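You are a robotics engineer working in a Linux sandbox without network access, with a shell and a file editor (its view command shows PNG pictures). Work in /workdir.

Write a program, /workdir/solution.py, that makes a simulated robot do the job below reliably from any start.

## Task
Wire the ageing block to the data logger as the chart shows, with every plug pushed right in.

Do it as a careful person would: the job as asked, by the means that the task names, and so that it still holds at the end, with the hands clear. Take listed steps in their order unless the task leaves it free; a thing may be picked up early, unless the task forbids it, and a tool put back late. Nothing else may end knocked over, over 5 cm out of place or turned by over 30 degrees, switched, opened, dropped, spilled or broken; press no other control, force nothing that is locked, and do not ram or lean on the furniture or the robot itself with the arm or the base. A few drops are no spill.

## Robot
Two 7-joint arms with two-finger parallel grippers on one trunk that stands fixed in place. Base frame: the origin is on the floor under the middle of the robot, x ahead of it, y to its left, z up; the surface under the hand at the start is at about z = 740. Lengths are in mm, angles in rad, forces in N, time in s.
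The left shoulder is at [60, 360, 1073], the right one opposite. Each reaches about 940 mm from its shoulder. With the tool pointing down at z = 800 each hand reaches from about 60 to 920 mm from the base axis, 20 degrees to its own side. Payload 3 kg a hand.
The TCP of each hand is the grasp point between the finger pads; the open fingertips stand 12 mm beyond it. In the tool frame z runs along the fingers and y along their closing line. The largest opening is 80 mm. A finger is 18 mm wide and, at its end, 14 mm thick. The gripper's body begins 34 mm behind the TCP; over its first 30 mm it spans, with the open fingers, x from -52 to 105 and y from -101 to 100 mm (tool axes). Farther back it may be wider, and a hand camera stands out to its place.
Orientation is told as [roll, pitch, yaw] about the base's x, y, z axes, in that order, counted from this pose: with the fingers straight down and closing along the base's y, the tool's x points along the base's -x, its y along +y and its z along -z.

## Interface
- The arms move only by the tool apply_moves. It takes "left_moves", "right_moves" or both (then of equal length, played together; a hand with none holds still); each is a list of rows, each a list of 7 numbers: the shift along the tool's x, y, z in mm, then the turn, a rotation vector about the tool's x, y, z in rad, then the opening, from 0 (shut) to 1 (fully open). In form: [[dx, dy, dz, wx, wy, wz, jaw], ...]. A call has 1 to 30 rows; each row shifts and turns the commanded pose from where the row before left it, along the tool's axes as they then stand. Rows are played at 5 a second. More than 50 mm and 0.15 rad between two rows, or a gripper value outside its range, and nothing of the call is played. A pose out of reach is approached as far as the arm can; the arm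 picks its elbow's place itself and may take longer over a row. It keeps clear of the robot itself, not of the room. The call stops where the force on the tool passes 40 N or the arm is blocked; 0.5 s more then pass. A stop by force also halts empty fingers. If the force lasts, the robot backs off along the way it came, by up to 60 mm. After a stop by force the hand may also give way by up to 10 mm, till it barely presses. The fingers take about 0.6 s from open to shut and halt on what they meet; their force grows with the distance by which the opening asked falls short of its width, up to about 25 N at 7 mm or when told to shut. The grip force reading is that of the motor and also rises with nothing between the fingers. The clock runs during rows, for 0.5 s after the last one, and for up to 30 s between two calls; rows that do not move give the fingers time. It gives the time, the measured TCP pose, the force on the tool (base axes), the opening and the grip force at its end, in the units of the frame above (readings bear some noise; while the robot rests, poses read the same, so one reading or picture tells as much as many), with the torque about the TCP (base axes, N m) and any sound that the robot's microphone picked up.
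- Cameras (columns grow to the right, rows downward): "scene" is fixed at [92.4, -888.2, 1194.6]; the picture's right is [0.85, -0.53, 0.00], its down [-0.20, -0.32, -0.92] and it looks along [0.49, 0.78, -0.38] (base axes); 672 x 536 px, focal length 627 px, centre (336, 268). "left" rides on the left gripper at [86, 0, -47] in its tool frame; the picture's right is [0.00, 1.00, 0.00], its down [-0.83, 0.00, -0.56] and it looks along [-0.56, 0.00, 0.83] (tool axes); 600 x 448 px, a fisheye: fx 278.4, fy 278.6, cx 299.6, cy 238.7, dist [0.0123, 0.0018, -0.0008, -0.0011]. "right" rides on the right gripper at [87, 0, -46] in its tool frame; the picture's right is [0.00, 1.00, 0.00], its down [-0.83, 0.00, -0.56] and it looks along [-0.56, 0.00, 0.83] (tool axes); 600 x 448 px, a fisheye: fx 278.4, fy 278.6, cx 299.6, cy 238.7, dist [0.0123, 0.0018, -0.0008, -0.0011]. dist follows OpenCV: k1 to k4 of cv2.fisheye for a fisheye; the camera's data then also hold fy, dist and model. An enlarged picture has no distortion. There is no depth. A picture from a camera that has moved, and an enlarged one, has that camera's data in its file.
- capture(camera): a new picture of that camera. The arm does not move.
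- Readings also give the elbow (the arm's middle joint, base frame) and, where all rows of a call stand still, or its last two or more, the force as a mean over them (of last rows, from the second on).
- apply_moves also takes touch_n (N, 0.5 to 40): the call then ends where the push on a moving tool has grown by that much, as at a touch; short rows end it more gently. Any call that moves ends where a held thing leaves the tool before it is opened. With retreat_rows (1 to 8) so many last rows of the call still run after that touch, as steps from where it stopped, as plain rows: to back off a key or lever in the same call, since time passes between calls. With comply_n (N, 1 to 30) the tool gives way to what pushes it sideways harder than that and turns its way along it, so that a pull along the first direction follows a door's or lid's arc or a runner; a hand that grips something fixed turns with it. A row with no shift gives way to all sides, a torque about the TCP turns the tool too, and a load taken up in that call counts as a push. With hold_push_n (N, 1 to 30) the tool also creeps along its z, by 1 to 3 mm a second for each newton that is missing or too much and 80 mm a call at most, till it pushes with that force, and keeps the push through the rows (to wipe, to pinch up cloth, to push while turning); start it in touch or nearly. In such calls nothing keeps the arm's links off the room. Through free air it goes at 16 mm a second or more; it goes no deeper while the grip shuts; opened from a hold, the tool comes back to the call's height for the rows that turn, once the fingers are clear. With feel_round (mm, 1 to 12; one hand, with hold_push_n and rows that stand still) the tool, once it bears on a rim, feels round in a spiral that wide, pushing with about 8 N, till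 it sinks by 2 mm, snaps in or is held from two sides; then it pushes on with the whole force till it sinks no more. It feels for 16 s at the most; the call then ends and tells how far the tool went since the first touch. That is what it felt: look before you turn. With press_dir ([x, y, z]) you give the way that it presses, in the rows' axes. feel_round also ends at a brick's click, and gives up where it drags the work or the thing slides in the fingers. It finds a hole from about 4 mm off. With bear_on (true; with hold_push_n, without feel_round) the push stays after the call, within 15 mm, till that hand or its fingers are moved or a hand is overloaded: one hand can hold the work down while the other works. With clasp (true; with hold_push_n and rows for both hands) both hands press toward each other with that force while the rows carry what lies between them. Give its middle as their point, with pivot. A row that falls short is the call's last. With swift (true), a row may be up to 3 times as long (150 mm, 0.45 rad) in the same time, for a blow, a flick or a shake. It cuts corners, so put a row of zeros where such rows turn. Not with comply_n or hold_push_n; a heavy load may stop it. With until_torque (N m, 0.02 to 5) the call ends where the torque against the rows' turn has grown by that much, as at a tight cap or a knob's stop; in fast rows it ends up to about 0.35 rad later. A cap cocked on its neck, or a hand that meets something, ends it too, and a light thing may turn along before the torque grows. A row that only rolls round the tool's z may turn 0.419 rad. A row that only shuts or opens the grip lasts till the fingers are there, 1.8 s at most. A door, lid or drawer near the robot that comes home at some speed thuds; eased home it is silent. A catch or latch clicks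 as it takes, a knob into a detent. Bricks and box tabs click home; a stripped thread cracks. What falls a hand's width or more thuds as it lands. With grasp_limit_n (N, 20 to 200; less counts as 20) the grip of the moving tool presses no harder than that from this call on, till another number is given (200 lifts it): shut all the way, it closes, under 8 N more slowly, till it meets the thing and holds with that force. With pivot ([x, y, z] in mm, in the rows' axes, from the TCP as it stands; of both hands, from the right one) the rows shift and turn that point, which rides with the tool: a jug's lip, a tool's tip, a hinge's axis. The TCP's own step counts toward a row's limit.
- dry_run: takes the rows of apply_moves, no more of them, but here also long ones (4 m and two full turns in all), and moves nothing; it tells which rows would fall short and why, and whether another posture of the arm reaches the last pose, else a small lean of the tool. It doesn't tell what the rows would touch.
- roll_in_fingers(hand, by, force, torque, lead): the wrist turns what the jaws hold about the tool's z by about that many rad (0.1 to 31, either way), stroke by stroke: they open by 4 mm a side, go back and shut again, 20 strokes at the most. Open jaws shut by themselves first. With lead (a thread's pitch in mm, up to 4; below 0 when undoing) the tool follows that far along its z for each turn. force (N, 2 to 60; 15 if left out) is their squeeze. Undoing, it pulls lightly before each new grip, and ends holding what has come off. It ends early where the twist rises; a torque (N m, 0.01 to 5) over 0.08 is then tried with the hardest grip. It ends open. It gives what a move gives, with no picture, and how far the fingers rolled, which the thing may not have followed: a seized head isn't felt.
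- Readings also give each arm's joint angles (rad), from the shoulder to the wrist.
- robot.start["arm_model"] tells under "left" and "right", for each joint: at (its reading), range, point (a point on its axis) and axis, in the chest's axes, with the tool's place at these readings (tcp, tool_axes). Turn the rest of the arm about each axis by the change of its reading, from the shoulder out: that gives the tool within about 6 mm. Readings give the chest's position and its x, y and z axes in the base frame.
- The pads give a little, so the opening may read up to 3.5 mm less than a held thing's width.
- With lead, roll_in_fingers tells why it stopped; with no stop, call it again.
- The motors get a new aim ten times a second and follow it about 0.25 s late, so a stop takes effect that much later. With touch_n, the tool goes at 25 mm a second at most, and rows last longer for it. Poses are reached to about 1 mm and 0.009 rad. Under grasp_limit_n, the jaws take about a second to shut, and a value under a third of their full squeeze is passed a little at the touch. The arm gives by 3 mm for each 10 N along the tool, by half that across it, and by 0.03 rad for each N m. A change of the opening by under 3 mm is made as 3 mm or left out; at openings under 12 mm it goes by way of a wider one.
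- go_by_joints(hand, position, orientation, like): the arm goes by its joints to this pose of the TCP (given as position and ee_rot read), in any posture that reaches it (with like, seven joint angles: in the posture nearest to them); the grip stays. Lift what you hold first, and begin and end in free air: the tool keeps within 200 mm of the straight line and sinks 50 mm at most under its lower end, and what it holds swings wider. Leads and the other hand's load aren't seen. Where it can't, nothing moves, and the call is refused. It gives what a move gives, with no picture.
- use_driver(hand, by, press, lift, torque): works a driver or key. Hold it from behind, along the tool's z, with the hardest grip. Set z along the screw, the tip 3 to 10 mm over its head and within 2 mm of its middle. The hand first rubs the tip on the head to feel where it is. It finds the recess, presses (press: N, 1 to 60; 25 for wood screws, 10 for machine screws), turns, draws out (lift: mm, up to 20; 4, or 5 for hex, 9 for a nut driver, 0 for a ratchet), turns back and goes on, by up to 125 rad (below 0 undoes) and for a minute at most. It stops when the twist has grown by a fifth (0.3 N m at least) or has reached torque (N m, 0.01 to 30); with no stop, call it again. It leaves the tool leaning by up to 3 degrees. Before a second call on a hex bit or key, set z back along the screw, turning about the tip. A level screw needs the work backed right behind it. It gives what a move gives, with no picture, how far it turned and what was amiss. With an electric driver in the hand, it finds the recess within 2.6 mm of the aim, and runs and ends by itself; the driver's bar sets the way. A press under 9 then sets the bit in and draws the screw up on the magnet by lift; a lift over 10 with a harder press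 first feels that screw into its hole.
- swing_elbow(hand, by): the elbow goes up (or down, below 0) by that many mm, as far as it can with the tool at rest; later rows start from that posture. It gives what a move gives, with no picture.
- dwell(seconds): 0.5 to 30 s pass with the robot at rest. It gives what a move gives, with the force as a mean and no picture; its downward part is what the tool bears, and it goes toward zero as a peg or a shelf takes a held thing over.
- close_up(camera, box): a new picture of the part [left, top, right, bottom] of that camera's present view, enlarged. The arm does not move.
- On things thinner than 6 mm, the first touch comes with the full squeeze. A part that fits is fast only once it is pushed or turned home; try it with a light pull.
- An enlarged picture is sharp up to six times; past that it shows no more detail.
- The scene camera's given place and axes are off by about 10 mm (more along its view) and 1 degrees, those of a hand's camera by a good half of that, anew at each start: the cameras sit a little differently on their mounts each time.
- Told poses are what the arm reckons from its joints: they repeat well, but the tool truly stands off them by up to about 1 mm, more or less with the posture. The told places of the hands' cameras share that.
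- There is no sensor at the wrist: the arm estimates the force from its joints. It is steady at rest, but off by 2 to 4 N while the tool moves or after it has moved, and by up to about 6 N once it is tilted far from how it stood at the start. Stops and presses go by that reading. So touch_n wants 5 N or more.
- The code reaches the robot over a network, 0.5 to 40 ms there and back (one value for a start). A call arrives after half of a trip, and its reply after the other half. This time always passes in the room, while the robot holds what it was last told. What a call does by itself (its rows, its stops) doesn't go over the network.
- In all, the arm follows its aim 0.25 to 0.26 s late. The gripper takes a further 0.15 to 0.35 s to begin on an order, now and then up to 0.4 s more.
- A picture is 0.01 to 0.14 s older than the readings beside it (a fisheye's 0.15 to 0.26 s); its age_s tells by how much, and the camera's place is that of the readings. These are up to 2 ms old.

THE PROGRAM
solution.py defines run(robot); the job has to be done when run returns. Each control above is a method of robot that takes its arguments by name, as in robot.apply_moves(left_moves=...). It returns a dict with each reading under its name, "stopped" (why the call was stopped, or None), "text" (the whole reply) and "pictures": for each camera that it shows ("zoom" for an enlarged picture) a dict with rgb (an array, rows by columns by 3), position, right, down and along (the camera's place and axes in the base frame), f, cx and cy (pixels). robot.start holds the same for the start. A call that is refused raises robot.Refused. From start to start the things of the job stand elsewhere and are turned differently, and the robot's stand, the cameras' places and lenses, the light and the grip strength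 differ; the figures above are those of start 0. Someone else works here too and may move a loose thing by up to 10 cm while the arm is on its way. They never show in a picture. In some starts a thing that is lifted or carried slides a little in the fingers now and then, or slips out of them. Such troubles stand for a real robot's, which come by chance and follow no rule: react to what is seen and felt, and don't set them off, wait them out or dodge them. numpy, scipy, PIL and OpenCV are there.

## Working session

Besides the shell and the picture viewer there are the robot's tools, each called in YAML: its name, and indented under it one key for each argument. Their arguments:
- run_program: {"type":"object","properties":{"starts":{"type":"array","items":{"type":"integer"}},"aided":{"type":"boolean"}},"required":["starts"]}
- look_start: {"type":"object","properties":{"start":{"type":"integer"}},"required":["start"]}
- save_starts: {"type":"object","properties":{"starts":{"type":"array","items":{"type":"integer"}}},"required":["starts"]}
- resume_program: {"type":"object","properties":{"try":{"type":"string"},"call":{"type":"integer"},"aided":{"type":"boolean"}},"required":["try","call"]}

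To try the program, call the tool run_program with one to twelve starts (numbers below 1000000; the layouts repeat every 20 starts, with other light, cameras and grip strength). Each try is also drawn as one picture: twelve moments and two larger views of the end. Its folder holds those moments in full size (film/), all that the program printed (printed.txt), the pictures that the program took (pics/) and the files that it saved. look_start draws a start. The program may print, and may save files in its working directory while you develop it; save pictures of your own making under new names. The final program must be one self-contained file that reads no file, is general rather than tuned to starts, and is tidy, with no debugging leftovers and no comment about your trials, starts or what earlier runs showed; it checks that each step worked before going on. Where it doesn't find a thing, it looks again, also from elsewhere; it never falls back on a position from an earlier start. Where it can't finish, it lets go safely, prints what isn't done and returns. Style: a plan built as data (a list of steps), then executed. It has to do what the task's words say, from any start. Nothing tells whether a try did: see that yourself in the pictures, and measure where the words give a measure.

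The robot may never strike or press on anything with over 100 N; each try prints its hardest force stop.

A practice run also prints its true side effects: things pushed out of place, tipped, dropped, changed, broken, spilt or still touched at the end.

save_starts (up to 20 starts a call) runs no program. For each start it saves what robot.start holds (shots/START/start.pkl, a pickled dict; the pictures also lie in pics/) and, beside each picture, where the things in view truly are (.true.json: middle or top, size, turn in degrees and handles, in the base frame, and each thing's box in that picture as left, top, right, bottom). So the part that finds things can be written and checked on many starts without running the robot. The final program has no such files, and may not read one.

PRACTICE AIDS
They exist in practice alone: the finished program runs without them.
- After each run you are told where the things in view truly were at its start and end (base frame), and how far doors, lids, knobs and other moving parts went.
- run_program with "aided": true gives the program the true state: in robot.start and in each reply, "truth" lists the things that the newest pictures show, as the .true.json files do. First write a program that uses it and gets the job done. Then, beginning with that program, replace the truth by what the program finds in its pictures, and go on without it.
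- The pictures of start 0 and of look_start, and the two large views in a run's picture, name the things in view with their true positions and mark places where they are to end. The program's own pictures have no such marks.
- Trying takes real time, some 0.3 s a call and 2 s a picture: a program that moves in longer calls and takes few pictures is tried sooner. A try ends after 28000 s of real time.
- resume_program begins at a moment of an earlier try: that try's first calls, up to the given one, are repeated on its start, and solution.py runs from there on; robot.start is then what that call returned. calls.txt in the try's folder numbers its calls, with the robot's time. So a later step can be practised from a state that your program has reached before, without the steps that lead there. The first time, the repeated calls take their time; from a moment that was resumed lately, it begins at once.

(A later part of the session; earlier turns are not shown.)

run_program:
  starts: [10,1,16,12,5,0,13,3,25,20,9,2]
  aided: true

```text
start 10: the program ran to its end; ended at 135 s after 76 calls; force stops 0; side effects: tc green a is still touched; picture: runs/032_start10/film.png
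truly, at the start (base frame, mm): red lead middle [432.0, -389.0, 742.0]; red plug middle [560.0, -343.0, 746.0], turned -71.0 degrees; red plug middle [577.0, -390.0, 746.0], turned -71.0 degrees; yellow lead middle [397.0, 279.0, 743.0]; yellow plug middle [503.0, 371.0, 746.0], turned -58.0 degrees; yellow plug middle [529.0, 328.0, 747.0], turned -58.0 degrees; green lead middle [393.0, 29.0, 742.0]; green plug middle [474.0, -86.0, 746.0], turned -155.0 degrees; green plug middle [429.0, -107.0, 746.0], turned -155.0 degrees; blue lead middle [426.0, 273.0, 745.0]; blue plug middle [568.0, 276.0, 746.0], turned -93.0 degrees; blue plug middle [558.0, 225.0, 746.0], turned -96.0 degrees; black lead middle [354.0, -451.0, 740.0]; black plug middle [495.0, -440.0, 746.0], turned -96.0 degrees; black plug middle [490.0, -490.0, 746.0], turned -96.0 degrees; ageing block middle [640.0, 47.0, 800.0], turned -94.0 degrees
truly, at the end (base frame, mm): red lead middle [432.0, -389.0, 742.0]; red plug middle [560.0, -343.0, 746.0], turned -71.0 degrees; red plug middle [577.0, -390.0, 746.0], turned -71.0 degrees; yellow lead middle [397.0, 279.0, 743.0]; yellow plug middle [503.0, 371.0, 746.0], turned -58.0 degrees; yellow plug middle [529.0, 328.0, 747.0], turned -58.0 degrees; green lead middle [310.0, -65.0, 815.0]; green plug middle [426.0, -66.0, 930.0], turned -89.0 degrees; green plug middle [435.0, -115.0, 746.0], turned -99.0 degrees; blue lead middle [426.0, 273.0, 745.0]; blue plug middle [568.0, 276.0, 746.0], turned -93.0 degrees; blue plug middle [558.0, 225.0, 746.0], turned -96.0 degrees; black lead middle [354.0, -451.0, 740.0]; black plug middle [495.0, -440.0, 746.0], turned -96.0 degrees; black plug middle [490.0, -490.0, 746.0], turned -96.0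 degrees; data logger middle [624.0, -185.0, 790.0], turned -92.0 degrees

start 1: the program ran to its end; ended at 211 s after 110 calls; force stops 0; side effects: none; picture: runs/032_start1/film.png
truly, at the start (base frame, mm): red lead middle [716.0, -344.0, 742.0]; red plug middle [854.0, -314.0, 746.0], turned -88.0 degrees; red plug middle [856.0, -364.0, 746.0], turned -88.0 degrees; yellow lead middle [587.0, 423.0, 742.0]; yellow plug middle [725.0, 394.0, 746.0], turned -112.0 degrees; yellow plug middle [706.0, 347.0, 746.0], turned -112.0 degrees; green lead middle [595.0, -128.0, 742.0]; green plug middle [583.0, -269.0, 746.0], turned 165.0 degrees; green plug middle [534.0, -256.0, 746.0], turned 165.0 degrees; blue lead middle [695.0, 302.0, 742.0]; blue plug middle [834.0, 275.0, 746.0], turned -111.0 degrees; blue plug middle [815.0, 228.0, 746.0], turned -112.0 degrees; black lead middle [620.0, -512.0, 742.0]; black plug middle [754.0, -466.0, 746.0], turned -81.0 degrees; black plug middle [762.0, -515.0, 746.0], turned -81.0 degrees; data logger middle [746.0, -190.0, 790.0], turned -93.0 degrees
truly, at the end (base frame, mm): red lead middle [716.0, -344.0, 742.0]; red plug middle [856.0, -364.0, 746.0], turned -88.0 degrees; yellow lead middle [587.0, 423.0, 742.0]; yellow plug middle [725.0, 394.0, 746.0], turned -112.0 degrees; yellow plug middle [706.0, 347.0, 746.0], turned -112.0 degrees; green lead middle [581.0, -28.0, 751.0]; green plug middle [559.0, -204.0, 746.0], turned 178.0 degrees; green plug middle [734.0, 49.0, 785.0], turned -89.0 degrees; blue lead middle [695.0, 302.0, 742.0]; blue plug middle [834.0, 275.0, 746.0], turned -111.0 degrees; blue plug middle [815.0, 228.0, 746.0], turned -112.0 degrees; black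 lead middle [620.0, -512.0, 742.0]; black plug middle [754.0, -466.0, 746.0], turned -81.0 degrees; black plug middle [762.0, -515.0, 746.0], turned -81.0 degrees; ageing block middle [807.0, 50.0, 800.0], turned -89.0 degrees; data logger middle [746.0, -190.0, 790.0], turned -93.0 degrees

start 16: the program ran to its end; ended at 131 s after 71 calls; force stops 0; side effects: tc green a is still touched; picture: runs/032_start16/film.png
truly, at the start (base frame, mm): red lead middle [334.0, -247.0, 742.0]; red plug middle [467.0, -200.0, 746.0], turned -81.0 degrees; red plug middle [475.0, -249.0, 746.0], turned -81.0 degrees; yellow lead middle [512.0, 455.0, 742.0]; yellow plug middle [653.0, 458.0, 746.0], turned -99.0 degrees; yellow plug middle [645.0, 408.0, 746.0], turned -99.0 degrees; green lead middle [417.0, 178.0, 742.0]; green plug middle [431.0, 37.0, 746.0], turned 175.0 degrees; green plug middle [381.0, 41.0, 746.0], turned 175.0 degrees; blue lead middle [567.0, 317.0, 742.0]; blue plug middle [702.0, 359.0, 746.0], turned -83.0 degrees; blue plug middle [708.0, 310.0, 746.0], turned -83.0 degrees; black lead middle [428.0, -330.0, 742.0]; black plug middle [566.0, -361.0, 746.0], turned -113.0 degrees; black plug middle [546.0, -407.0, 746.0], turned -113.0 degrees; ageing block middle [602.0, 143.0, 800.0], turned -85.0 degrees
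truly, at the end (base frame, mm): red lead middle [334.0, -247.0, 742.0]; red plug middle [467.0, -200.0, 746.0], turned -81.0 degrees; red plug middle [475.0, -249.0, 746.0], turned -81.0 degrees; yellow lead middle [512.0, 455.0, 742.0]; yellow plug middle [653.0, 458.0, 746.0], turned -99.0 degrees; yellow plug middle [645.0, 408.0, 746.0], turned -99.0 degrees; green lead middle [272.0, 21.0, 815.0]; green plug middle [386.0, 22.0, 930.0], turned -91.0 degrees; green plug middle [403.0, -1.0, 746.0], turned -87.0 degrees; blue lead middle [567.0, 317.0, 742.0]; black lead middle [428.0, -330.0, 742.0]; black plug middle [566.0, -361.0, 746.0], turned -113.0 degrees; black plug middle [546.0, -407.0, 746.0], turned -113.0 degrees; data logger middle [582.0, -94.0, 790.0], turned -93.0 degrees; ageing block middle [602.0, 143.0, 800.0], turned -85.0 degrees

start 12: the program ran to its end; ended at 125 s after 72 calls; force stops 0; side effects: tc green a is still touched; picture: runs/032_start12/film.png
truly, at the start (base frame, mm): red lead middle [413.0, -392.0, 742.0]; red plug middle [521.0, -302.0, 746.0], turned -60.0 degrees; red plug middle [546.0, -345.0, 746.0], turned -60.0 degrees; yellow lead middle [587.0, 338.0, 742.0]; yellow plug middle [727.0, 348.0, 746.0], turned -96.0 degrees; yellow plug middle [722.0, 298.0, 746.0], turned -96.0 degrees; green lead middle [420.0, -48.0, 742.0]; green plug middle [468.0, -181.0, 746.0], turned -170.0 degrees; green plug middle [419.0, -190.0, 746.0], turned -170.0 degrees; blue lead middle [361.0, 188.0, 741.0]; blue plug middle [499.0, 215.0, 746.0], turned -89.0 degrees; blue plug middle [500.0, 165.0, 746.0], turned -89.0 degrees; black lead middle [603.0, -401.0, 742.0]; black plug middle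 [742.0, -376.0, 746.0], turned -90.0 degrees; black plug middle [742.0, -426.0, 746.0], turned -90.0 degrees; wiring chart middle [831.0, 30.0, 936.0], turned -91.0 degrees
truly, at the end (base frame, mm): red lead middle [413.0, -392.0, 742.0]; red plug middle [521.0, -302.0, 746.0], turned -60.0 degrees; red plug middle [546.0, -345.0, 746.0], turned -60.0 degrees; yellow lead middle [587.0, 338.0, 742.0]; yellow plug middle [727.0, 348.0, 746.0], turned -96.0 degrees; green lead middle [325.0, -73.0, 805.0]; green plug middle [434.0, -69.0, 930.0], turned -90.0 degrees; green plug middle [416.0, -192.0, 746.0], turned -126.0 degrees; blue lead middle [361.0, 188.0, 741.0]; blue plug middle [499.0, 215.0, 746.0], turned -89.0 degrees; blue plug middle [500.0, 165.0, 746.0], turned -89.0 degrees; black lead middle [603.0, -401.0, 742.0]; black plug middle [742.0, -426.0, 746.0], turned -90.0 degrees; ageing block middle [621.0, 56.0, 800.0], turned -84.0 degrees; data logger middle [664.0, -193.0, 790.0], turned -93.0 degrees; wiring chart middle [831.0, 30.0, 936.0], turned -91.0 degrees

start 5: the program ran to its end; ended at 154 s after 83 calls; force stops 0; side effects: tc red b is still touched; picture: runs/032_start5/film.png
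truly, at the start (base frame, mm): red lead middle [621.0, -279.0, 742.0]; red plug middle [762.0, -275.0, 746.0], turned -98.0 degrees; red plug middle [755.0, -324.0, 746.0], turned -98.0 degrees; yellow lead middle [482.0, 355.0, 744.0]; yellow plug middle [583.0, 452.0, 746.0], turned -55.0 degrees; yellow plug middle [613.0, 411.0, 746.0], turned -55.0 degrees; green lead middle [554.0, -36.0, 742.0]; green plug middle [492.0, -163.0, 746.0], turned 144.0 degrees; green plug middle [452.0, -133.0, 746.0], turned 144.0 degrees; blue lead middle [440.0, 358.0, 743.0]; blue plug middle [573.0, 312.0, 747.0], turned -119.0 degrees; blue plug middle [552.0, 271.0, 746.0], turned -121.0 degrees; black lead middle [486.0, -324.0, 742.0]; black plug middle [627.0, -321.0, 746.0], turned -99.0 degrees; black plug middle [619.0, -371.0, 746.0], turned -99.0 degrees; ageing block middle [693.0, 152.0, 800.0], turned -93.0 degrees
truly, at the end (base frame, mm): red lead middle [550.0, -172.0, 752.0]; red plug middle [726.0, -269.0, 746.0], turned -112.0 degrees; red plug middle [564.0, -166.0, 783.0], turned -95.0 degrees; yellow lead middle [482.0, 355.0, 744.0]; yellow plug middle [583.0, 452.0, 746.0], turned -55.0 degrees; yellow plug middle [613.0, 411.0, 746.0], turned -55.0 degrees; green lead middle [554.0, -36.0, 742.0]; green plug middle [492.0, -162.0, 746.0], turned 144.0 degrees; green plug middle [452.0, -133.0, 746.0], turned 144.0 degrees; blue lead middle [440.0, 358.0, 743.0]; blue plug middle [573.0, 312.0, 747.0], turned -119.0 degrees; blue plug middle [552.0, 271.0, 746.0], turned -121.0 degrees; black lead middle [486.0, -324.0, 742.0]; black plug middle [627.0, -321.0, 746.0], turned -99.0 degrees; black plug middle [619.0, -371.0, 746.0], turned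 -99.0 degrees; data logger middle [669.0, -95.0, 790.0], turned -95.0 degrees

start 0: the program ran to its end; ended at 174 s after 100 calls; force stops 0; side effects: tc red a is still touched; picture: runs/032_start0/film.png
truly, at the start (base frame, mm): red lead middle [504.0, -344.0, 742.0]; red plug middle [645.0, -335.0, 746.0], turned -97.0 degrees; red plug middle [639.0, -384.0, 746.0], turned -97.0 degrees; yellow lead middle [457.0, 398.0, 742.0]; yellow plug middle [597.0, 382.0, 746.0], turned -107.0 degrees; yellow plug middle [583.0, 334.0, 746.0], turned -107.0 degrees; green lead middle [561.0, -12.0, 742.0]; green plug middle [545.0, -156.0, 746.0], turned 151.0 degrees; green plug middle [502.0, -131.0, 746.0], turned 151.0 degrees; blue lead middle [442.0, 282.0, 742.0]; blue plug middle [581.0, 261.0, 746.0], turned -109.0 degrees; blue plug middle [565.0, 214.0, 746.0], turned -109.0 degrees; black lead middle [530.0, -558.0, 742.0]; black plug middle [638.0, -467.0, 746.0], turned -60.0 degrees; black plug middle [663.0, -510.0, 746.0], turned -60.0 degrees; ageing block middle [654.0, 49.0, 800.0], turned -89.0 degrees
truly, at the end (base frame, mm): red lead middle [481.0, -319.0, 749.0]; red plug middle [587.0, -250.0, 784.0], turned -101.0 degrees; red plug middle [639.0, -384.0, 746.0], turned -98.0 degrees; yellow lead middle [457.0, 398.0, 742.0]; yellow plug middle [597.0, 382.0, 746.0], turned -107.0 degrees; yellow plug middle [583.0, 334.0, 746.0], turned -107.0 degrees; green lead middle [561.0, -12.0, 742.0]; green plug middle [545.0, -156.0, 746.0], turned 151.0 degrees; green plug middle [502.0, -131.0, 746.0], turned 151.0 degrees; blue lead middle [442.0, 282.0, 742.0]; blue plug middle [581.0, 261.0, 746.0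], turned -109.0 degrees; blue plug middle [565.0, 214.0, 746.0], turned -109.0 degrees; black lead middle [530.0, -558.0, 742.0]; black plug middle [638.0, -467.0, 746.0], turned -60.0 degrees; black plug middle [663.0, -510.0, 746.0], turned -60.0 degrees; data logger middle [700.0, -191.0, 790.0], turned -101.0 degrees

start 13: the program crashed; ended at 146 s after 85 calls; force stops 0; side effects: none; picture: runs/032_start13/film.png
truly, at the start (base frame, mm): red lead middle [487.0, -306.0, 742.0]; red plug middle [629.0, -305.0, 746.0], turned -100.0 degrees; red plug middle [620.0, -355.0, 746.0], turned -100.0 degrees; yellow lead middle [521.0, 243.0, 742.0]; yellow plug middle [652.0, 295.0, 746.0], turned -79.0 degrees; yellow plug middle [662.0, 246.0, 746.0], turned -79.0 degrees; green lead middle [562.0, -113.0, 742.0]; green plug middle [555.0, -254.0, 746.0], turned 167.0 degrees; green plug middle [506.0, -242.0, 746.0], turned 167.0 degrees; blue lead middle [689.0, 139.0, 742.0]; blue plug middle [823.0, 184.0, 746.0], turned -81.0 degrees; blue plug middle [830.0, 135.0, 746.0], turned -81.0 degrees; black lead middle [497.0, -457.0, 742.0]; black plug middle [637.0, -474.0, 746.0], turned -107.0 degrees; black plug middle [622.0, -522.0, 746.0], turned -107.0 degrees; ageing block middle [780.0, -11.0, 800.0], turned -92.0 degrees
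truly, at the end (base frame, mm): red lead middle [487.0, -306.0, 742.0]; red plug middle [629.0, -305.0, 746.0], turned -100.0 degrees; red plug middle [620.0, -355.0, 746.0], turned -100.0 degrees; yellow lead middle [521.0, 243.0, 742.0]; yellow plug middle [652.0, 295.0, 746.0], turned -79.0 degrees; yellow plug middle [662.0, 246.0, 746.0], turned -79.0 degrees; green lead middle [562.0, -113.0, 742.0]; green plug middle [555.0, -254.0, 746.0], turned 167.0 degrees; green plug middle [506.0, -242.0, 746.0], turned 167.0 degrees; blue lead middle [689.0, 139.0, 742.0]; blue plug middle [823.0, 184.0, 746.0], turned -81.0 degrees; blue plug middle [830.0, 135.0, 746.0], turned -81.0 degrees; black lead middle [497.0, -457.0, 742.0]; black plug middle [637.0, -474.0, 746.0], turned -107.0 degrees; black plug middle [622.0, -522.0, 746.0], turned -107.0 degrees; data logger middle [757.0, -246.0, 790.0], turned -94.0 degrees
Traceback (most recent call last):
  File "solution.py", line 3, in run
    def run(robot): e1.run(robot)
                    ~~~~~~^^^^^^^
  File "/workdir/e1.py", line 49, in run
    elif n in(5,0,13,3): pushes(robot,'red','5','right')
                         ~~~~~~^^^^^^^^^^^^^^^^^^^^^^^^^
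  File "/workdir/e1.py", line 27, in pushes
    r,b=begin(robot); b.lying={}; b.survey_leads(); b.make_room(socket)
        ~~~~~^^^^^^^
  File "/workdir/devrun.py", line 50, in begin
    for s in SURVEY[:3]: assert attempt(b,s)
                                ~~~~~~~^^^^^
AssertionError

start 3: the program ran to its end; ended at 284 s after 132 calls; force stops 2, the hardest at 40 N; side effects: tc red a is still touched; picture: runs/032_start3/film.png
truly, at the start (base frame, mm): red lead middle [457.0, -334.0, 742.0]; red plug middle [594.0, -292.0, 746.0], turned -77.0 degrees; red plug middle [595.0, -332.0, 746.0], turned -84.0 degrees; yellow lead middle [508.0, 483.0, 742.0]; yellow plug middle [639.0, 430.0, 746.0], turned -122.0 degrees; yellow plug middle [612.0, 388.0, 746.0], turned -122.0 degrees; green lead middle [461.0, 48.0, 742.0]; green plug middle [491.0, -90.0, 746.0], turned -178.0 degrees; green plug middle [441.0, -92.0, 746.0], turned -178.0 degrees; blue lead middle [572.0, 200.0, 742.0]; blue plug middle [674.0, 298.0, 746.0], turned -56.0 degrees; blue plug middle [702.0, 256.0, 746.0], turned -57.0 degrees; black lead middle [585.0, -395.0, 742.0]; black plug middle [720.0, -356.0, 746.0], turned -84.0 degrees; black plug middle [726.0, -406.0, 746.0], turned -87.0 degrees; ageing block middle [690.0, 104.0, 800.0], turned -94.0 degrees
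truly, at the end (base frame, mm): red lead middle [461.0, -240.0, 745.0]; red plug middle [595.0, -216.0, 778.0], turned -95.0 degrees; red plug middle [589.0, -328.0, 746.0], turned -114.0 degrees; yellow lead middle [508.0, 483.0, 742.0]; yellow plug middle [639.0, 430.0, 746.0], turned -122.0 degrees; yellow plug middle [612.0, 388.0, 746.0], turned -122.0 degrees; green lead middle [461.0, 48.0, 742.0]; green plug middle [491.0, -90.0, 746.0], turned -178.0 degrees; green plug middle [441.0, -92.0, 746.0], turned -178.0 degrees; blue lead middle [572.0, 200.0, 742.0]; blue plug middle [674.0, 298.0, 746.0], turned -56.0 degrees; blue plug middle [702.0, 256.0, 746.0], turned -57.0 degrees; black lead middle [585.0, -395.0, 742.0]; black plug middle [720.0, -356.0, 746.0], turned -84.0 degrees; black plug middle [726.0, -406.0, 746.0], turned -87.0 degrees; data logger middle [718.0, -147.0, 790.0], turned -94.0 degrees

start 25: the program ran to its end; ended at 208 s after 100 calls; force stops 0; side effects: tc green b is still touched; picture: runs/032_start25/film.png
truly, at the start (base frame, mm): red lead middle [621.0, -279.0, 742.0]; red plug middle [762.0, -275.0, 746.0], turned -98.0 degrees; red plug middle [755.0, -324.0, 746.0], turned -98.0 degrees; yellow lead middle [482.0, 355.0, 744.0]; yellow plug middle [583.0, 451.0, 746.0], turned -55.0 degrees; yellow plug middle [613.0, 411.0, 746.0], turned -55.0 degrees; green lead middle [554.0, -36.0, 742.0]; green plug middle [492.0, -163.0, 746.0], turned 144.0 degrees; green plug middle [452.0, -133.0, 746.0], turned 144.0 degrees; blue lead middle [441.0, 358.0, 743.0]; blue plug middle [573.0, 312.0, 747.0], turned -119.0 degrees; blue plug middle [552.0, 270.0, 746.0], turned -121.0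 degrees; black lead middle [486.0, -324.0, 742.0]; black plug middle [627.0, -321.0, 746.0], turned -99.0 degrees; black plug middle [619.0, -371.0, 746.0], turned -99.0 degrees; data logger middle [670.0, -93.0, 790.0], turned -95.0 degrees
truly, at the end (base frame, mm): red lead middle [621.0, -279.0, 742.0]; red plug middle [755.0, -324.0, 746.0], turned -98.0 degrees; yellow lead middle [482.0, 355.0, 744.0]; yellow plug middle [583.0, 451.0, 746.0], turned -55.0 degrees; yellow plug middle [613.0, 411.0, 746.0], turned -55.0 degrees; green lead middle [448.0, 16.0, 771.0]; green plug middle [497.0, -128.0, 746.0], turned -168.0 degrees; green plug middle [554.0, 5.0, 855.0], turned -98.0 degrees; blue lead middle [441.0, 358.0, 743.0]; blue plug middle [573.0, 312.0, 747.0], turned -119.0 degrees; blue plug middle [552.0, 270.0, 746.0], turned -121.0 degrees; black lead middle [486.0, -324.0, 742.0]; black plug middle [627.0, -321.0, 746.0], turned -99.0 degrees; black plug middle [619.0, -371.0, 746.0], turned -99.0 degrees; data logger middle [677.0, -92.0, 790.0], turned -100.0 degrees; ageing block middle [693.0, 152.0, 800.0], turned -93.0 degrees

start 20: the program ran to its end; ended at 188 s after 98 calls; force stops 0; side effects: tc green a is still touched; picture: runs/032_start20/film.png
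truly, at the start (base frame, mm): red lead middle [504.0, -344.0, 742.0]; red plug middle [645.0, -335.0, 746.0], turned -97.0 degrees; red plug middle [639.0, -384.0, 746.0], turned -97.0 degrees; yellow lead middle [457.0, 398.0, 742.0]; yellow plug middle [597.0, 382.0, 746.0], turned -107.0 degrees; yellow plug middle [583.0, 334.0, 746.0], turned -107.0 degrees; green lead middle [561.0, -12.0, 742.0]; green plug middle [545.0, -156.0, 746.0], turned 151.0 degrees; green plug middle [502.0, -131.0, 746.0], turned 151.0 degrees; blue lead middle [442.0, 282.0, 742.0]; blue plug middle [581.0, 261.0, 746.0], turned -109.0 degrees; blue plug middle [565.0, 214.0, 746.0], turned -109.0 degrees; black lead middle [530.0, -558.0, 742.0]; black plug middle [638.0, -467.0, 746.0], turned -60.0 degrees; black plug middle [663.0, -510.0, 746.0], turned -60.0 degrees; ageing block middle [654.0, 49.0, 800.0], turned -89.0 degrees
truly, at the end (base frame, mm): red lead middle [504.0, -344.0, 742.0]; red plug middle [645.0, -335.0, 746.0], turned -97.0 degrees; red plug middle [639.0, -384.0, 746.0], turned -97.0 degrees; yellow lead middle [457.0, 398.0, 742.0]; yellow plug middle [597.0, 382.0, 746.0], turned -107.0 degrees; yellow plug middle [583.0, 334.0, 746.0], turned -107.0 degrees; green lead middle [422.0, -156.0, 768.0]; green plug middle [536.0, -112.0, 856.0], turned -86.0 degrees; green plug middle [557.0, -232.0, 746.0], turned -117.0 degrees; blue lead middle [442.0, 282.0, 742.0]; blue plug middle [581.0, 261.0, 746.0], turned -109.0 degrees; blue plug middle [565.0, 214.0, 746.0], turned -109.0 degrees; black lead middle [530.0, -558.0, 742.0]; black plug middle [638.0, -467.0, 746.0], turned -60.0 degrees; black plug middle [663.0, -510.0, 746.0], turned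 -60.0 degrees; data logger middle [676.0, -184.0, 790.0], turned -89.0 degrees

start 9: the program ran to its end; ended at 192 s after 103 calls; force stops 0; side effects: tc green b is still touched; picture: runs/032_start9/film.png
truly, at the start (base frame, mm): red lead middle [663.0, -335.0, 742.0]; red plug middle [804.0, -323.0, 746.0], turned -96.0 degrees; red plug middle [799.0, -373.0, 746.0], turned -96.0 degrees; yellow lead middle [565.0, 365.0, 742.0]; yellow plug middle [692.0, 426.0, 746.0], turned -74.0 degrees; yellow plug middle [705.0, 378.0, 746.0], turned -75.0 degrees; green lead middle [588.0, 28.0, 742.0]; green plug middle [618.0, -110.0, 746.0], turned -178.0 degrees; green plug middle [568.0, -111.0, 746.0], turned -178.0 degrees; blue lead middle [463.0, 257.0, 741.0]; blue plug middle [591.0, 317.0, 746.0], turned -75.0 degrees; blue plug middle [604.0, 268.0, 746.0], turned -75.0 degrees; black lead middle [457.0, -395.0, 741.0]; black plug middle [597.0, -375.0, 746.0], turned -92.0 degrees; black plug middle [595.0, -425.0, 746.0], turned -92.0 degrees; ageing block middle [751.0, 95.0, 800.0], turned -84.0 degrees
truly, at the end (base frame, mm): red lead middle [663.0, -335.0, 742.0]; red plug middle [804.0, -323.0, 746.0], turned -96.0 degrees; red plug middle [799.0, -373.0, 746.0], turned -96.0 degrees; yellow lead middle [565.0, 365.0, 742.0]; yellow plug middle [692.0, 426.0, 746.0], turned -74.0 degrees; yellow plug middle [705.0, 378.0, 746.0], turned -75.0 degrees; green lead middle [510.0, -34.0, 750.0]; green plug middle [619.0, -111.0, 746.0], turned -142.0 degrees; green plug middle [638.0, -60.0, 784.0], turned -89.0 degrees; blue lead middle [463.0, 257.0, 741.0]; blue plug middle [591.0, 317.0, 746.0], turned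 -75.0 degrees; blue plug middle [604.0, 268.0, 746.0], turned -75.0 degrees; black lead middle [457.0, -395.0, 741.0]; black plug middle [597.0, -375.0, 746.0], turned -92.0 degrees; black plug middle [595.0, -425.0, 746.0], turned -92.0 degrees; data logger middle [737.0, -138.0, 790.0], turned -89.0 degrees

start 2: the program ran to its end; ended at 175 s after 92 calls; force stops 1, the hardest at 40 N; side effects: tc green a is still touched; picture: runs/032_start2/film.png
truly, at the start (base frame, mm): red lead middle [437.0, -249.0, 742.0]; red plug middle [581.0, -262.0, 746.0], turned -125.0 degrees; red plug middle [552.0, -303.0, 746.0], turned -125.0 degrees; yellow lead middle [635.0, 318.0, 742.0]; yellow plug middle [772.0, 317.0, 746.0], turned -94.0 degrees; yellow plug middle [769.0, 267.0, 746.0], turned -94.0 degrees; green lead middle [524.0, -84.0, 742.0]; green plug middle [506.0, -224.0, 746.0], turned 162.0 degrees; green plug middle [458.0, -209.0, 746.0], turned 162.0 degrees; blue lead middle [470.0, 187.0, 742.0]; blue plug middle [569.0, 287.0, 746.0], turned -55.0 degrees; blue plug middle [598.0, 246.0, 746.0], turned -55.0 degrees; black lead middle [561.0, -359.0, 742.0]; black plug middle [704.0, -354.0, 746.0], turned -105.0 degrees; black plug middle [692.0, -402.0, 746.0], turned -105.0 degrees; ageing block middle [737.0, 106.0, 800.0], turned -81.0 degrees
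truly, at the end (base frame, mm): red lead middle [437.0, -249.0, 742.0]; red plug middle [581.0, -262.0, 746.0], turned -125.0 degrees; red plug middle [552.0, -303.0, 746.0], turned -125.0 degrees; yellow lead middle [635.0, 318.0, 742.0]; yellow plug middle [772.0, 317.0, 746.0], turned -94.0 degrees; yellow plug middle [769.0, 267.0, 746.0], turned -94.0 degrees; green lead middle [476.0, -39.0, 771.0]; green plug middle [612.0, -57.0, 857.0], turned -98.0 degrees; green plug middle [460.0, -204.0, 746.0], turned 174.0 degrees; blue lead middle [470.0, 187.0, 742.0]; blue plug middle [569.0, 287.0, 746.0], turned -55.0 degrees; blue plug middle [598.0, 246.0, 746.0], turned -55.0 degrees; black lead middle [561.0, -359.0, 742.0]; black plug middle [704.0, -354.0, 746.0], turned -105.0 degrees; black plug middle [692.0, -402.0, 746.0], turned -105.0 degrees; data logger middle [740.0, -154.0, 790.0], turned -99.0 degrees
```

```bash
cd /workdir; for s in 5 0 3 25 20 9 2 13; do echo "-- $s $(grep 'T0\|END' runs/032_start$s/log.txt | tr '\n' ' ')"; grep "RESULT\|^!!\|holder " runs/032_start$s/log.txt | grep -v chart | cut -c1-170; done; for s in 10 16 12; do echo "-- $s"; grep -A14 "checkpoint 0" runs/032_start$s/log.txt | sed 's/, /,/g' | cut -c1-260; done
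```

```text
-- 5 T0 01:41:28 END 01:46:25 
RESULT 5 B  True gap 3.08 end -2.81 F [-15.5  -3.3   1.7] logger [669.8 -94.3] -5.12 holderF [ 0.4 -1.  -0.9]
RESULT 5 C  False gap 4.25 end -0.2 F [-17.1  -6.2   2.3] logger [671.  -93.7] -4.57 holderF [ 0.4 -1.  -0.9]
RESULT 5 D  True gap 4.29 end -1.94 F [-15.2  -2.3   1.2] logger [672.6 -93.4] -3.55 holderF [ 0.4 -1.  -0.9]
RESULT 5 A  True gap 4.2 end -1.94 F [-11.9  -3.1   0.8] logger [671.7 -94. ] -4.04 holderF [ 0.4 -1.  -0.9]
  holder [-6.9  3.5 27.3] 308.1, -514.8, 1217.9]
RESULT 5 H held True gap 4.29 end -1.24 F [-13.4  -2.1   0.5] logger [670.  -94.7] -5.05 holderF [-6.9  3.5 27.3]
!! the left arm stopped: it fell short
-- 0 T0 01:42:08 END 01:47:24 
RESULT 5 B  True gap 4.08 end -1.28 F [-14.7  -2.    1.1] logger [ 701.  -189.4] -11.03 holderF [ 0.8 -1.3  0.4]
RESULT 5 C  True gap 4.17 end -1.57 F [-12.8  -1.1   1.3] logger [ 701.4 -189.2] -10.89 holderF [ 0.8 -1.3  0.4]
RESULT 5 D  True gap 4.51 end -2.17 F [-10.4   1.1   0.7] logger [ 701.7 -189.5] -10.73 holderF [ 0.8 -1.3  0.4]
RESULT 5 A  True gap 4.44 end -1.58 F [-16.7  -1.4   0.9] logger [ 702.2 -189.8] -10.35 holderF [ 0.8 -1.3  0.4]
  holder [-6.2  4.9 27.5] 279.9, -546.8, 1226.0]
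RESULT 5 H held True gap 4.09 end -1.17 F [-12.    0.1   2.3] logger [ 700.2 -190.1] -11.34 holderF [-6.2  4.9 27.5]
!! the left arm stopped: it fell short
-- 3 T0 01:40:53 END 01:50:16 
RESULT 5 B  True gap 4.95 end -0.34 F [-17.   -2.7   2.1] logger [ 700.1 -142.8] -13.91 holderF [ 0.   0.8 -0.1]
RESULT 5 C  False gap 5.13 end -0.62 F [-13.7  -2.8   0.2] logger [ 700.2 -143.1] -13.96 holderF [ 0.   0.8 -0.1]
RESULT 5 D  False gap 9.76 end 5.39 F [-16.2   1.2   4.3] logger [ 700.8 -142.6] -13.38 holderF [ 0.   0.8 -0.1]
RESULT 5 A  False gap 3.81 end -3.73 F [-24.5  -4.4   5.7] logger [ 699.8 -143.4] -14.01 holderF [ 0.   0.8 -0.1]
  holder [-8.4  5.6 29.8] 301.1, -547.0, 1189.0]
RESULT 5 H held True gap 5.55 end -4.31 F [0.8 0.9 2.4] logger [ 702.2 -144.9] -12.62 holderF [-8.4  5.6 29.8]
RESULT 5 B  False gap 2.91 end -3.29 F [-15.4  -0.7   2.3] logger [ 704.3 -144.7] -11.39 holderF [ 0.4 -0.6  0.6]
RESULT 5 C  False gap 3.64 end -1.94 F [-11.8  -2.8   1.7] logger [ 707.5 -145.3] -9.75 holderF [ 0.4 -0.6  0.6]
RESULT 5 D  False gap 6.98 end -0.9 F [-11.   -2.5  -0.2] logger [ 709.9 -146. ] -8.51 holderF [ 0.4 -0.6  0.6]
  holder [-9.2  6.5 28.4] low a turn about the tool's z of: [1.571, -4.189]
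RESULT 5 H held False gap 10.78 end 6.21 F [-0.1  0.2  0. ] logger [ 715.5 -147.1] -5.62 holderF [-9.2  6.5 28.4]
-- 25 T0 01:42:12 END 01:48:54 
RESULT 1 B  True gap 6.01 end 0.18 F [-16.7   4.6   4.5] logger [669.9 -93.8] -4.85 holderF [ 0.9  1.4 -0.8]
RESULT 1 C  True gap 3.01 end -3.48 F [-10.7   4.2   2.2] logger [670.2 -93.5] -4.87 holderF [ 0.9  1.4 -0.8]
RESULT 1 D  True gap 5.46 end -0.41 F [-13.8   1.6   2.9] logger [672.4 -92.8] -6.37 holderF [ 0.9  1.4 -0.8]
RESULT 1 A  True gap 6.21 end 1.16 F [-10.4   2.9   2.6] logger [673.1 -92.4] -6.72 holderF [ 0.9  1.4 -0.8]
  holder [-6.7 -2.4 29.2] 76.8, -434.0, 1099.0]
RESULT 1 H held True gap 4.36 end -0.04 F [-16.6   6.5   5.1] logger [672.2 -92.2] -6.31 holderF [-6.7 -2.4 29.2]
RESULT 1 B  True gap 2.78 end -3.23 F [-13.8   5.5   4.3] logger [672.5 -92.2] -6.38 holderF [ 1.2 -0.3  0.1]
RESULT 1 C  False gap 3.77 end -2.99 F [-11.1   5.1   3.4] logger [674.1 -91.2] -7.61 holderF [ 1.2 -0.3  0.1]
!! no room
-- 20 T0 01:41:29 END 01:46:18 
RESULT 1 B  True gap 5.66 end -1.37 F [-9.9  2.4 -1.6] logger [ 671.7 -184.2] 4.16 holderF [-0.2  0.4  0. ]
RESULT 1 C  False gap 2.55 end -2.5 F [-14.7   4.4   4.6] logger [ 673.1 -184.5] 3.45 holderF [-0.2  0.4  0. ]
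!! no room
-- 9 T0 01:41:28 END 01:47:03 
RESULT 1 B  True gap 8.13 end 1.33 F [-11.5   4.4   1.2] logger [ 736.5 -138.8] 1.32 holderF [ 0.5  0.9 -1.1]
RESULT 1 C  True gap 6.42 end 1.13 F [-13.2   8.    4.4] logger [ 736.1 -138.2] 1.18 holderF [ 0.5  0.9 -1.1]
RESULT 1 D  True gap 6.4 end 0.89 F [-12.9   5.1   1.9] logger [ 736.3 -138. ] 1.08 holderF [ 0.5  0.9 -1.1]
RESULT 1 A  True gap 5.85 end 0.85 F [-7.7  2.9  3.5] logger [ 736.3 -138. ] 1.06 holderF [ 0.5  0.9 -1.1]
  holder [-8.1 -4.1 27.3] bow: [384.8, -383.0, 1093.1]
RESULT 1 H held True gap 7.54 end 2.34 F [-12.4   6.9   3.1] logger [ 737.4 -139. ] 0.64 holderF [-8.1 -4.1 27.3]
!! the right arm stopped: it fell short
-- 2 T0 01:40:53 END 01:46:45 
RESULT 1 B  True gap 7.91 end 2.1 F [-15.9   4.8   1.9] logger [ 728.7 -152.2] -4.2 holderF [ 0.7  0.5 -0.1]
RESULT 1 C  True gap 7.71 end 1.4 F [-12.6   5.6   1.9] logger [ 729.1 -152.1] -4.32 holderF [ 0.7  0.5 -0.1]
RESULT 1 D  False gap 8.47 end 3.32 F [-17.3   6.8   2.8] logger [ 729.6 -152.5] -4.69 holderF [ 0.7  0.5 -0.1]
RESULT 1 A  False gap 10.29 end 0.76 F [-15.    6.1   2.4] logger [ 731.5 -152.5] -5.71 holderF [ 0.7  0.5 -0.1]
  holder [-8.8 -4.1 28.4] 75.1, -443.9, 1094.1]
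RESULT 1 H held False gap 11.45 end -3.12 F [ 8.4 -1.  -0.4] logger [ 735.3 -153.3] -7.49 holderF [-8.8 -4.1 28.4]
!! no room
-- 13 T0 01:40:54 
!! calibrate left: the left camera's pictures disagree by 1.2 mm
!! calibrate left: the left camera's pictures disagree by 1.1 mm
!! calibrate left: the left camera's pictures disagree by 1.2 mm
!! calibrate left: the left camera's pictures disagree by 1.1 mm
!! calibrate left: the left camera's pictures disagree by 1.8 mm
-- 10
== checkpoint 0 call 48
  > level
#49 join/carry l 16 [415.5,-65.5,865.0] [0,-20,0] F [1.6,-0.8,0.7] w 21.2  
#50 level/join l 9 [414.9,-59.5,936.7] [-47,-14,14] F [1.1,0.0,0.2] w 21.2  
#51 level/join r 30 [480.1,-166.2,1020.4] [-45,-14,-172] F [1.8,-1.9,2.5] w 44.0  
#52 level/join r 4 [449.4,-94.2,957.1] [-47,-14,-166] F [-0.5,0.6,0.7] w 44.0  
#53 level/join r 9 [438.4,-70.8,933.6] [-47,-14,-166] F [2.0,-2.3,0.5] w 44.0  
#54 join/set_opening r 5 [438.5,-70.5,933.9] [-47,-14,-166] F [2.2,-1.0,2.6] w 12.0  
#55 level/set_opening l 5 [415.7,-60.1,937.4] [-47,-14,14] F [-1.0,-1.4,-1.4] w 29.2  
#56 level/set_opening l 5 [415.8,-59.7,937.1] [-47,-14,14] F [0.1,-1.3,-0.2] w 20.8  
#57 part/set_opening r 5 [438.3,-70.2,933.8] [-47,-14,-166] F [2.4,-3.2,0.5] w 44.0  
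#58 level/part r 7 [483.0,-156.4,1020.4] [-47,-14,-166] F [-0.1,-2.5,1.3] w 44.0  
#59 level/part r 30 [373.8,-460.8,1021.0] [-2,-1,6] F [0.4,0.6,0.7] w 44.0  
#60 level/part r 1 [370.7,-469.8,1019.8] [0,0,0] F [1.4,1.8,-0.1] w 44.0  
#61 level/part l 6 [415.9,-59.0,937.4] [0,-20,0] F [0.0,0.9,0.2] w 20.8  
-- 16
== checkpoint 0 call 47
  > level
#48 join/carry l 19 [375.5,23.2,865.3] [0,-20,-1] F [-0.6,-0.2,-2.0] w 21.2  
#49 level/join l 9 [375.7,28.4,937.6] [-47,-14,14] F [-3.1,-1.9,-1.2] w 21.2  
#50 level/join r 14 [411.0,-4.6,956.9] [47,14,14] F [2.6,0.0,1.2] w 44.0  
#51 level/join r 9 [398.4,19.0,933.7] [47,14,14] F [2.7,1.3,-0.1] w 44.0  
#52 join/set_opening r 5 [398.5,18.9,933.8] [47,14,14] F [1.9,1.4,0.5] w 12.6  
#53 level/set_opening l 5 [375.8,28.7,937.4] [-47,-14,14] F [-4.8,-2.2,0.8] w 29.2  
#54 level/set_opening l 5 [375.8,28.7,937.4] [-47,-14,14] F [-4.8,-2.1,0.8] w 21.2  
#55 part/set_opening r 5 [398.6,18.8,933.7] [47,14,14] F [2.1,0.8,0.0] w 43.5  
#56 level/part r 7 [442.9,-67.9,1020.4] [47,14,14] F [2.3,0.9,0.1] w 43.5  
#57 level/part r 11 [370.2,-470.0,1020.4] [0,0,0] F [-0.2,0.1,0.1] w 43.5  
#58 level/part l 6 [376.0,29.9,937.4] [0,-20,0] F [-1.8,0.9,-0.4] w 21.2  
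#59  capture left
  > held [-0.5 -1.1  0.3] 0
-- 12
== checkpoint 0 call 47
  > level
#48 join/carry l 18 [425.5,-68.7,864.7] [0,-20,0] F [0.4,-0.6,-1.0] w 21.2  
#49 level/join l 9 [424.3,-62.7,937.4] [-47,-14,14] F [-0.8,-0.2,1.4] w 21.2  
#50 level/join r 12 [459.7,-94.8,957.0] [47,14,14] F [1.5,2.2,-1.2] w 43.9  
#51 level/join r 8 [448.0,-73.0,934.0] [47,14,14] F [1.4,2.0,1.3] w 43.9  
#52 join/set_opening r 5 [448.0,-73.0,934.0] [47,14,15] F [1.6,0.1,0.2] w 12.4  
#53 level/set_opening l 5 [424.9,-62.2,937.0] [-47,-14,14] F [-1.5,0.9,1.2] w 29.3  
#54 level/set_opening l 5 [424.9,-62.2,937.0] [-47,-14,14] F [-1.7,0.8,1.1] w 21.2  
#55 part/set_opening r 5 [448.0,-72.9,934.0] [47,14,15] F [1.4,0.7,0.3] w 44.5  
#56 level/part r 7 [492.8,-159.7,1019.9] [47,14,15] F [-0.3,3.5,-0.2] w 44.5  
#57 level/part r 9 [370.2,-470.5,1020.3] [0,0,0] F [2.5,1.7,1.0] w 44.5  
#58 level/part l 6 [425.3,-61.2,936.8] [0,-20,0] F [-0.1,0.4,-0.5] w 21.2  
#59  capture left
  > held [-2.7  0.6  0. ] 0
```

```bash
cd /workdir; grep -A60 "checkpoint 0" runs/032_start1/log.txt | sed 's/, /,/g' | cut -c1-180
```

```text
== checkpoint 0 call 47
  > level
#48 join/carry l 21 [560.8,-69.2,865.2] [0,-20,0] F [-0.7,-1.1,-0.2] w 21.0  
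#49 level/join l 9 [560.4,-61.3,937.0] [-47,-14,15] F [-0.5,-0.2,-0.2] w 21.0  
#50 level/join r 30 [619.5,-169.1,1019.4] [-45,-14,-172] F [0.0,-1.0,-0.8] w 44.1  
#51 level/join r 4 [595.5,-96.4,955.8] [-47,-14,-166] F [-1.2,-1.9,-0.3] w 44.1  
#52 level/join r 8 [583.7,-72.5,933.9] [-47,-14,-166] F [-0.4,-2.0,0.5] w 44.1  
#53 join/set_opening r 5 [583.8,-73.1,932.9] [-47,-14,-165] F [-0.4,-4.0,0.0] w 12.3  
#54 level/set_opening l 5 [560.3,-61.8,936.9] [-47,-14,15] F [0.5,-0.7,0.2] w 29.1  
#55 level/set_opening l 5 [560.3,-61.9,936.9] [-47,-14,15] F [0.3,-1.3,0.0] w 21.0  
#56 part/set_opening r 5 [583.7,-72.3,933.1] [-47,-14,-166] F [-0.7,-1.4,-0.8] w 44.4  
#57 level/part r 7 [628.3,-158.4,1020.0] [-47,-14,-166] F [-0.9,-2.2,-0.9] w 44.4  
#58 level/part r 30 [377.1,-459.2,1020.2] [-1,-1,6] F [0.4,0.6,-0.5] w 44.4  
#59 level/part r 1 [369.5,-468.9,1019.8] [0,0,0] F [0.6,-0.3,0.2] w 44.4  
#60 level/part l 6 [559.4,-62.4,937.3] [0,-20,0] F [-0.8,-0.1,-0.9] w 21.0  
#61  capture left
  > held [ 1.5  0.  -0.7] 0
#62  capture scene
#63 join/carry l 6 [560.9,-69.1,864.7] [0,-20,0] F [-1.0,0.6,0.0] w 21.0  
#64 join l 9 [559.5,-63.6,937.5] [-47,-14,14] F [-1.0,-1.9,0.4] w 21.0  
#65 join r 30 [619.5,-168.6,1019.8] [-45,-14,-172] F [-0.1,-1.8,-1.0] w 44.4  
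#66 join r 4 [596.0,-95.5,956.8] [-47,-14,-166] F [-0.1,-1.5,-1.1] w 44.4  
#67 join r 8 [583.6,-73.1,933.8] [-47,-14,-166] F [-0.5,-1.9,-1.0] w 44.4  
#68 join/set_opening r 5 [583.6,-73.1,933.8] [-47,-14,-166] F [-1.0,-2.6,-1.4] w 12.3  
#69  capture scene
#70  capture left
  > held [ 1.2 -7.1  2.8] 0
#71  capture right
#72 part/set_opening l 5 [560.7,-62.5,936.9] [-47,-14,14] F [-0.3,-0.5,-0.6] w 44.1  
#73 part l 7 [515.6,24.2,1023.4] [-47,-14,14] F [-0.2,-0.3,0.1] w 44.1  
#74 part l 12 [368.5,469.2,1020.0] [0,0,0] F [-0.7,-0.9,-0.3] w 44.1  
#75 part r 6 [583.7,-72.1,934.2] [0,-20,-180] F [-2.0,-0.7,-0.9] w 12.3  
  > put_down (array([567.6,-69. ,785. ]),0,'')
#76 put_down/carry r 6 [583.7,-68.9,864.3] [0,-20,-180] F [0.4,-1.0,-0.3] w 12.3  
#77 put_down/lay_down r 6 [584.6,-69.2,781.8] [0,-20,180] F [0.7,-0.4,-0.2] w 12.3  
#78 put_down/lay_down r 5 [583.7,-68.9,757.3] [0,-20,180] F [0.0,0.6,0.4] w 12.3  
#79 lay_down/set_opening r 5 [583.8,-68.9,757.3] [0,-20,180] F [-0.1,0.6,0.4] w 21.3  
#80 put_down/lay_down r 3 [583.6,-68.9,807.2] [0,-20,180] F [-1.4,-0.5,-0.6] w 21.3  
== checkpoint 1 call 80
#81 dry every row is in reach
#82 find_plugs/map_round r 30 [580.8,-68.4,973.7] [0,15,0] F [0.8,-1.8,-0.4] w 80.1  
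#83 find_plugs/map_round r 3 [580.7,-68.5,973.5] [0,15,0] F [0.8,-2.0,-0.1] w 80.1  
#84 find_plugs/map_round capture right
#85 dry every row is in reach
  > pick ('right',180.0,20.0) (array([569.7,-68.7,751. ]),17,'SIDE')
#86 fetch/pick r 30 [584.6,-64.5,841.5] [0,-20,-163] F [-0.2,-0.2,-0.3] w 29.1  
#87 fetch/pick r 1 [584.5,-64.0,840.9] [0,-20,-163] F [-0.6,-0.2,-0.4] w 29.1  
#88 fetch/pick capture right
#89 fetch/pick r 4 [584.5,-64.8,780.9] [0,-20,-164] F [0.0,-1.4,-0.5] w 29.1  
#90 fetch/pick r 6 [584.6,-65.4,756.1] [0,-20,-164] F [0.4,-0.4,-0.2] w 29.1  
#91 pick/set_opening r 5 [584.5,-64.5,756.1] [0,-20,-164] F [0.2,-0.5,-0.2] w 12.3  
#92 connect/fetch capture right
  > hand_over ('left',0.0,20.0)
#93 join/carry r 9 [583.1,-69.7,865.3] [0,-20,-180] F [-0.8,-0.8,-0.4] w 12.3  
#94 hand_over/join r 9 [583.6,-72.8,934.1] [-47,-14,-166] F [-1.9,-1.4,-0.4] w 12.3  
#95 hand_over/join l 15 [548.5,-38.6,958.4] [-47,-14,15] F [-1.3,-1.1,0.0] w 44.1  
#96 hand_over/join l 8 [560.3,-61.8,936.5] [-47,-14,15] F [-0.1,0.1,-0.8] w 44.1  
#97 join/set_opening l 5 [560.3,-61.8,936.6] [-47,-14,14] F [0.1,-1.5,-0.1] w 21.0  
#98 part/set_opening r 5 [583.7,-72.8,933.7] [-47,-14,-166] F [-0.7,-2.1,-1.9] w 44.4  
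#99 hand_over/part r 7 [628.2,-159.3,1020.4] [-47,-14,-166] F [-1.2,-2.0,-1.6] w 44.4  
#100 hand_over/part r 30 [379.3,-460.3,1020.3] [-1,-1,6] F [0.5,-1.0,-0.5] w 44.4  
```

```bash
cd /workdir; for s in 10 16 12; do echo "-- $s"; tail -12 runs/032_start$s/log.txt | sed 's/, /,/g' | cut -c1-330; done; for s in 5 0 9; do echo "-- $s"; grep -A1 "hold_logger\|bear_down\|^RESULT . H" runs/032_start$s/log.txt | grep -v "^--" | sed 's/, /,/g' | cut -c1-150;  tail -3 runs/032_start$s/log.txt | cut -c1-400; done
```

```text
-- 10
#68 join r 8 [437.5,-69.6,933.2] [-47,-14,-165] F [0.3,-1.3,2.6] w 44.0  
#69 join/set_opening r 5 [437.6,-69.9,933.2] [-47,-14,-166] F [0.3,-1.9,2.1] w 12.4  
#70  capture scene
#71  capture left
  > held [ 0.2 -6.7  2.2] 0
#72  capture right
#73 part/set_opening l 5 [414.6,-59.2,936.9] [-47,-14,15] F [-1.2,0.5,0.7] w 44.0  
#74 part l 7 [369.0,27.3,1023.4] [-47,-14,15] F [-1.5,-1.0,-2.0] w 44.0  
#75 part l 12 [369.8,67.3,1022.1] [-43,-14,13] F [-0.4,-0.9,1.3] w 44.0  ["left hand out of reach,approached as far as the arm can: row 2 (row 2: the arm would meet the robot's body; short by 34.0 mm and 0.07 rad)"]
!! the left arm stopped: it fell short
#76  capture scene
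END 01:45:45
-- 16
#63 join r 14 [409.8,-4.2,955.4] [47,14,14] F [1.9,1.1,-0.1] w 43.5  
#64 join r 8 [398.8,19.2,933.3] [47,14,14] F [1.0,-0.3,-0.4] w 43.5  
#65 join/set_opening r 5 [398.7,19.3,933.5] [47,14,15] F [0.9,0.3,-0.6] w 12.6  
#66  capture scene
#67  capture left
  > held [-0.4 -6.7  3. ] 1
#68  capture right
#69 part/set_opening l 5 [375.1,29.3,936.9] [-47,-14,14] F [-2.3,0.3,-1.7] w 44.2  
#70 part l 7 [357.5,63.4,971.3] [-47,-14,14] F [-3.5,-2.4,-1.9] w 44.2  ["left hand out of reach,approached as far as the arm can: row 3 (row 3: the arm would meet the robot's body; short by 5.0 mm and 0.0 rad)"]
!! the left arm stopped: it fell short
#71  capture scene
END 01:44:34
-- 12
#64 join r 8 [449.2,-73.9,933.5] [47,14,14] F [1.4,-0.5,2.4] w 44.5  
#65 join/set_opening r 5 [449.1,-73.8,933.5] [47,14,14] F [2.6,0.1,1.5] w 12.4  
#66  capture scene
#67  capture left
  > held [-2.5 -5.7  1.5] 0
#68  capture right
#69 part/set_opening l 5 [424.7,-63.4,936.8] [-47,-14,14] F [-1.4,0.4,2.4] w 44.3  
#70 part l 7 [380.2,23.4,1023.2] [-47,-14,14] F [0.0,-0.7,1.3] w 44.3  
#71 part l 12 [378.9,87.4,1023.5] [-40,-13,11] F [-0.8,-0.9,2.5] w 44.3  ["left hand out of reach,approached as far as the arm can: row 2 (row 2: the arm would meet the robot's body; short by 11.0 mm and 0.017 rad)"]
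!! the left arm stopped: it fell short
#72  capture scene
END 01:44:48
-- 5
#77 hold_logger l 27 [669.0,-114.7,864.3] [0,-15,-140] F [-1.8,-1.7,-0.6] w 80.0  
#78 hold_logger l 6 [670.4,-113.2,854.0] [0,-15,-140] F [1.6,-2.1,0.3] w 80.0 stopped in row 6 (left hand): the force on the tool changed by as much a
#79 hold_logger/bear_down l 8 [670.5,-113.3,853.9] [0,-15,-140] F [-6.9,3.5,27.3] w 80.0  
  holder [-6.9  3.5 27.3] 308.1,-514.8,1217.9]
RESULT 5 H held True gap 4.29 end -1.24 F [-13.4  -2.1   0.5] logger [670.  -94.7] -5.05 holderF [-6.9  3.5 27.3]
#82  r 5 [554.0,-164.0,792.3] [0,-20,-5] F [1.3,-0.7,-1.4] w 21.2  ['heard: pop']
#83  l 27 [369.7, 469.6, 1004.5] [0, 0, 0] F [-0.3, -1.9, 0.5] w 80.0  
!! the left arm stopped: it fell short
END 01:46:25
-- 0
#94 hold_logger l 21 [717.6,-109.9,862.3] [0,-15,-86] F [1.6,-0.9,-0.2] w 80.1  
#95 hold_logger l 6 [717.6,-110.3,854.0] [0,-15,-86] F [0.7,0.1,1.2] w 80.1 stopped in row 6 (left hand): the force on the tool changed by as much as 
#96 hold_logger/bear_down l 8 [717.6,-110.3,854.0] [0,-15,-86] F [-6.2,4.9,27.5] w 80.1  
  holder [-6.2  4.9 27.5] 279.9,-546.8,1226.0]
RESULT 5 H held True gap 4.09 end -1.17 F [-12.    0.1   2.3] logger [ 700.2 -190.1] -11.34 holderF [-6.2  4.9 27.5]
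#99  r 5 [577.2,-247.0,794.8] [0,-20,-11] F [2.2,-2.0,-0.4] w 21.3  ['heard: pop']
#100  l 21 [371.8, 470.1, 1004.9] [0, 0, 0] F [1.3, 0.0, 0.7] w 80.1  
!! the left arm stopped: it fell short
END 01:47:24
-- 9
#97 hold_logger r 18 [736.9,-99.6,864.1] [0,30,-44] F [-0.4,-1.1,-1.9] w 80.1  
#98 hold_logger r 6 [736.7,-99.3,855.1] [0,30,-44] F [1.0,-0.3,-0.3] w 80.1 stopped in row 6 (right hand): the force on the tool changed by as much as
#99 hold_logger/bear_down r 8 [736.8,-99.3,855.0] [0,30,-44] F [-8.1,-4.1,27.3] w 80.1  
  holder [-8.1 -4.1 27.3] bow: [384.8,-383.0,1093.1]
RESULT 1 H held True gap 7.54 end 2.34 F [-12.4   6.9   3.1] logger [ 737.4 -139. ] 0.64 holderF [-8.1 -4.1 27.3]
#102  l 5 [623.9,-61.0,793.1] [0,-19,1] F [0.8,2.5,-0.3] w 21.3  ['heard: pop']
#103  r 18 [369.8, -469.1, 1005.0] [0, 0, 0] F [2.4, -0.4, -1.6] w 80.1  
!! the right arm stopped: it fell short
END 01:47:03
```

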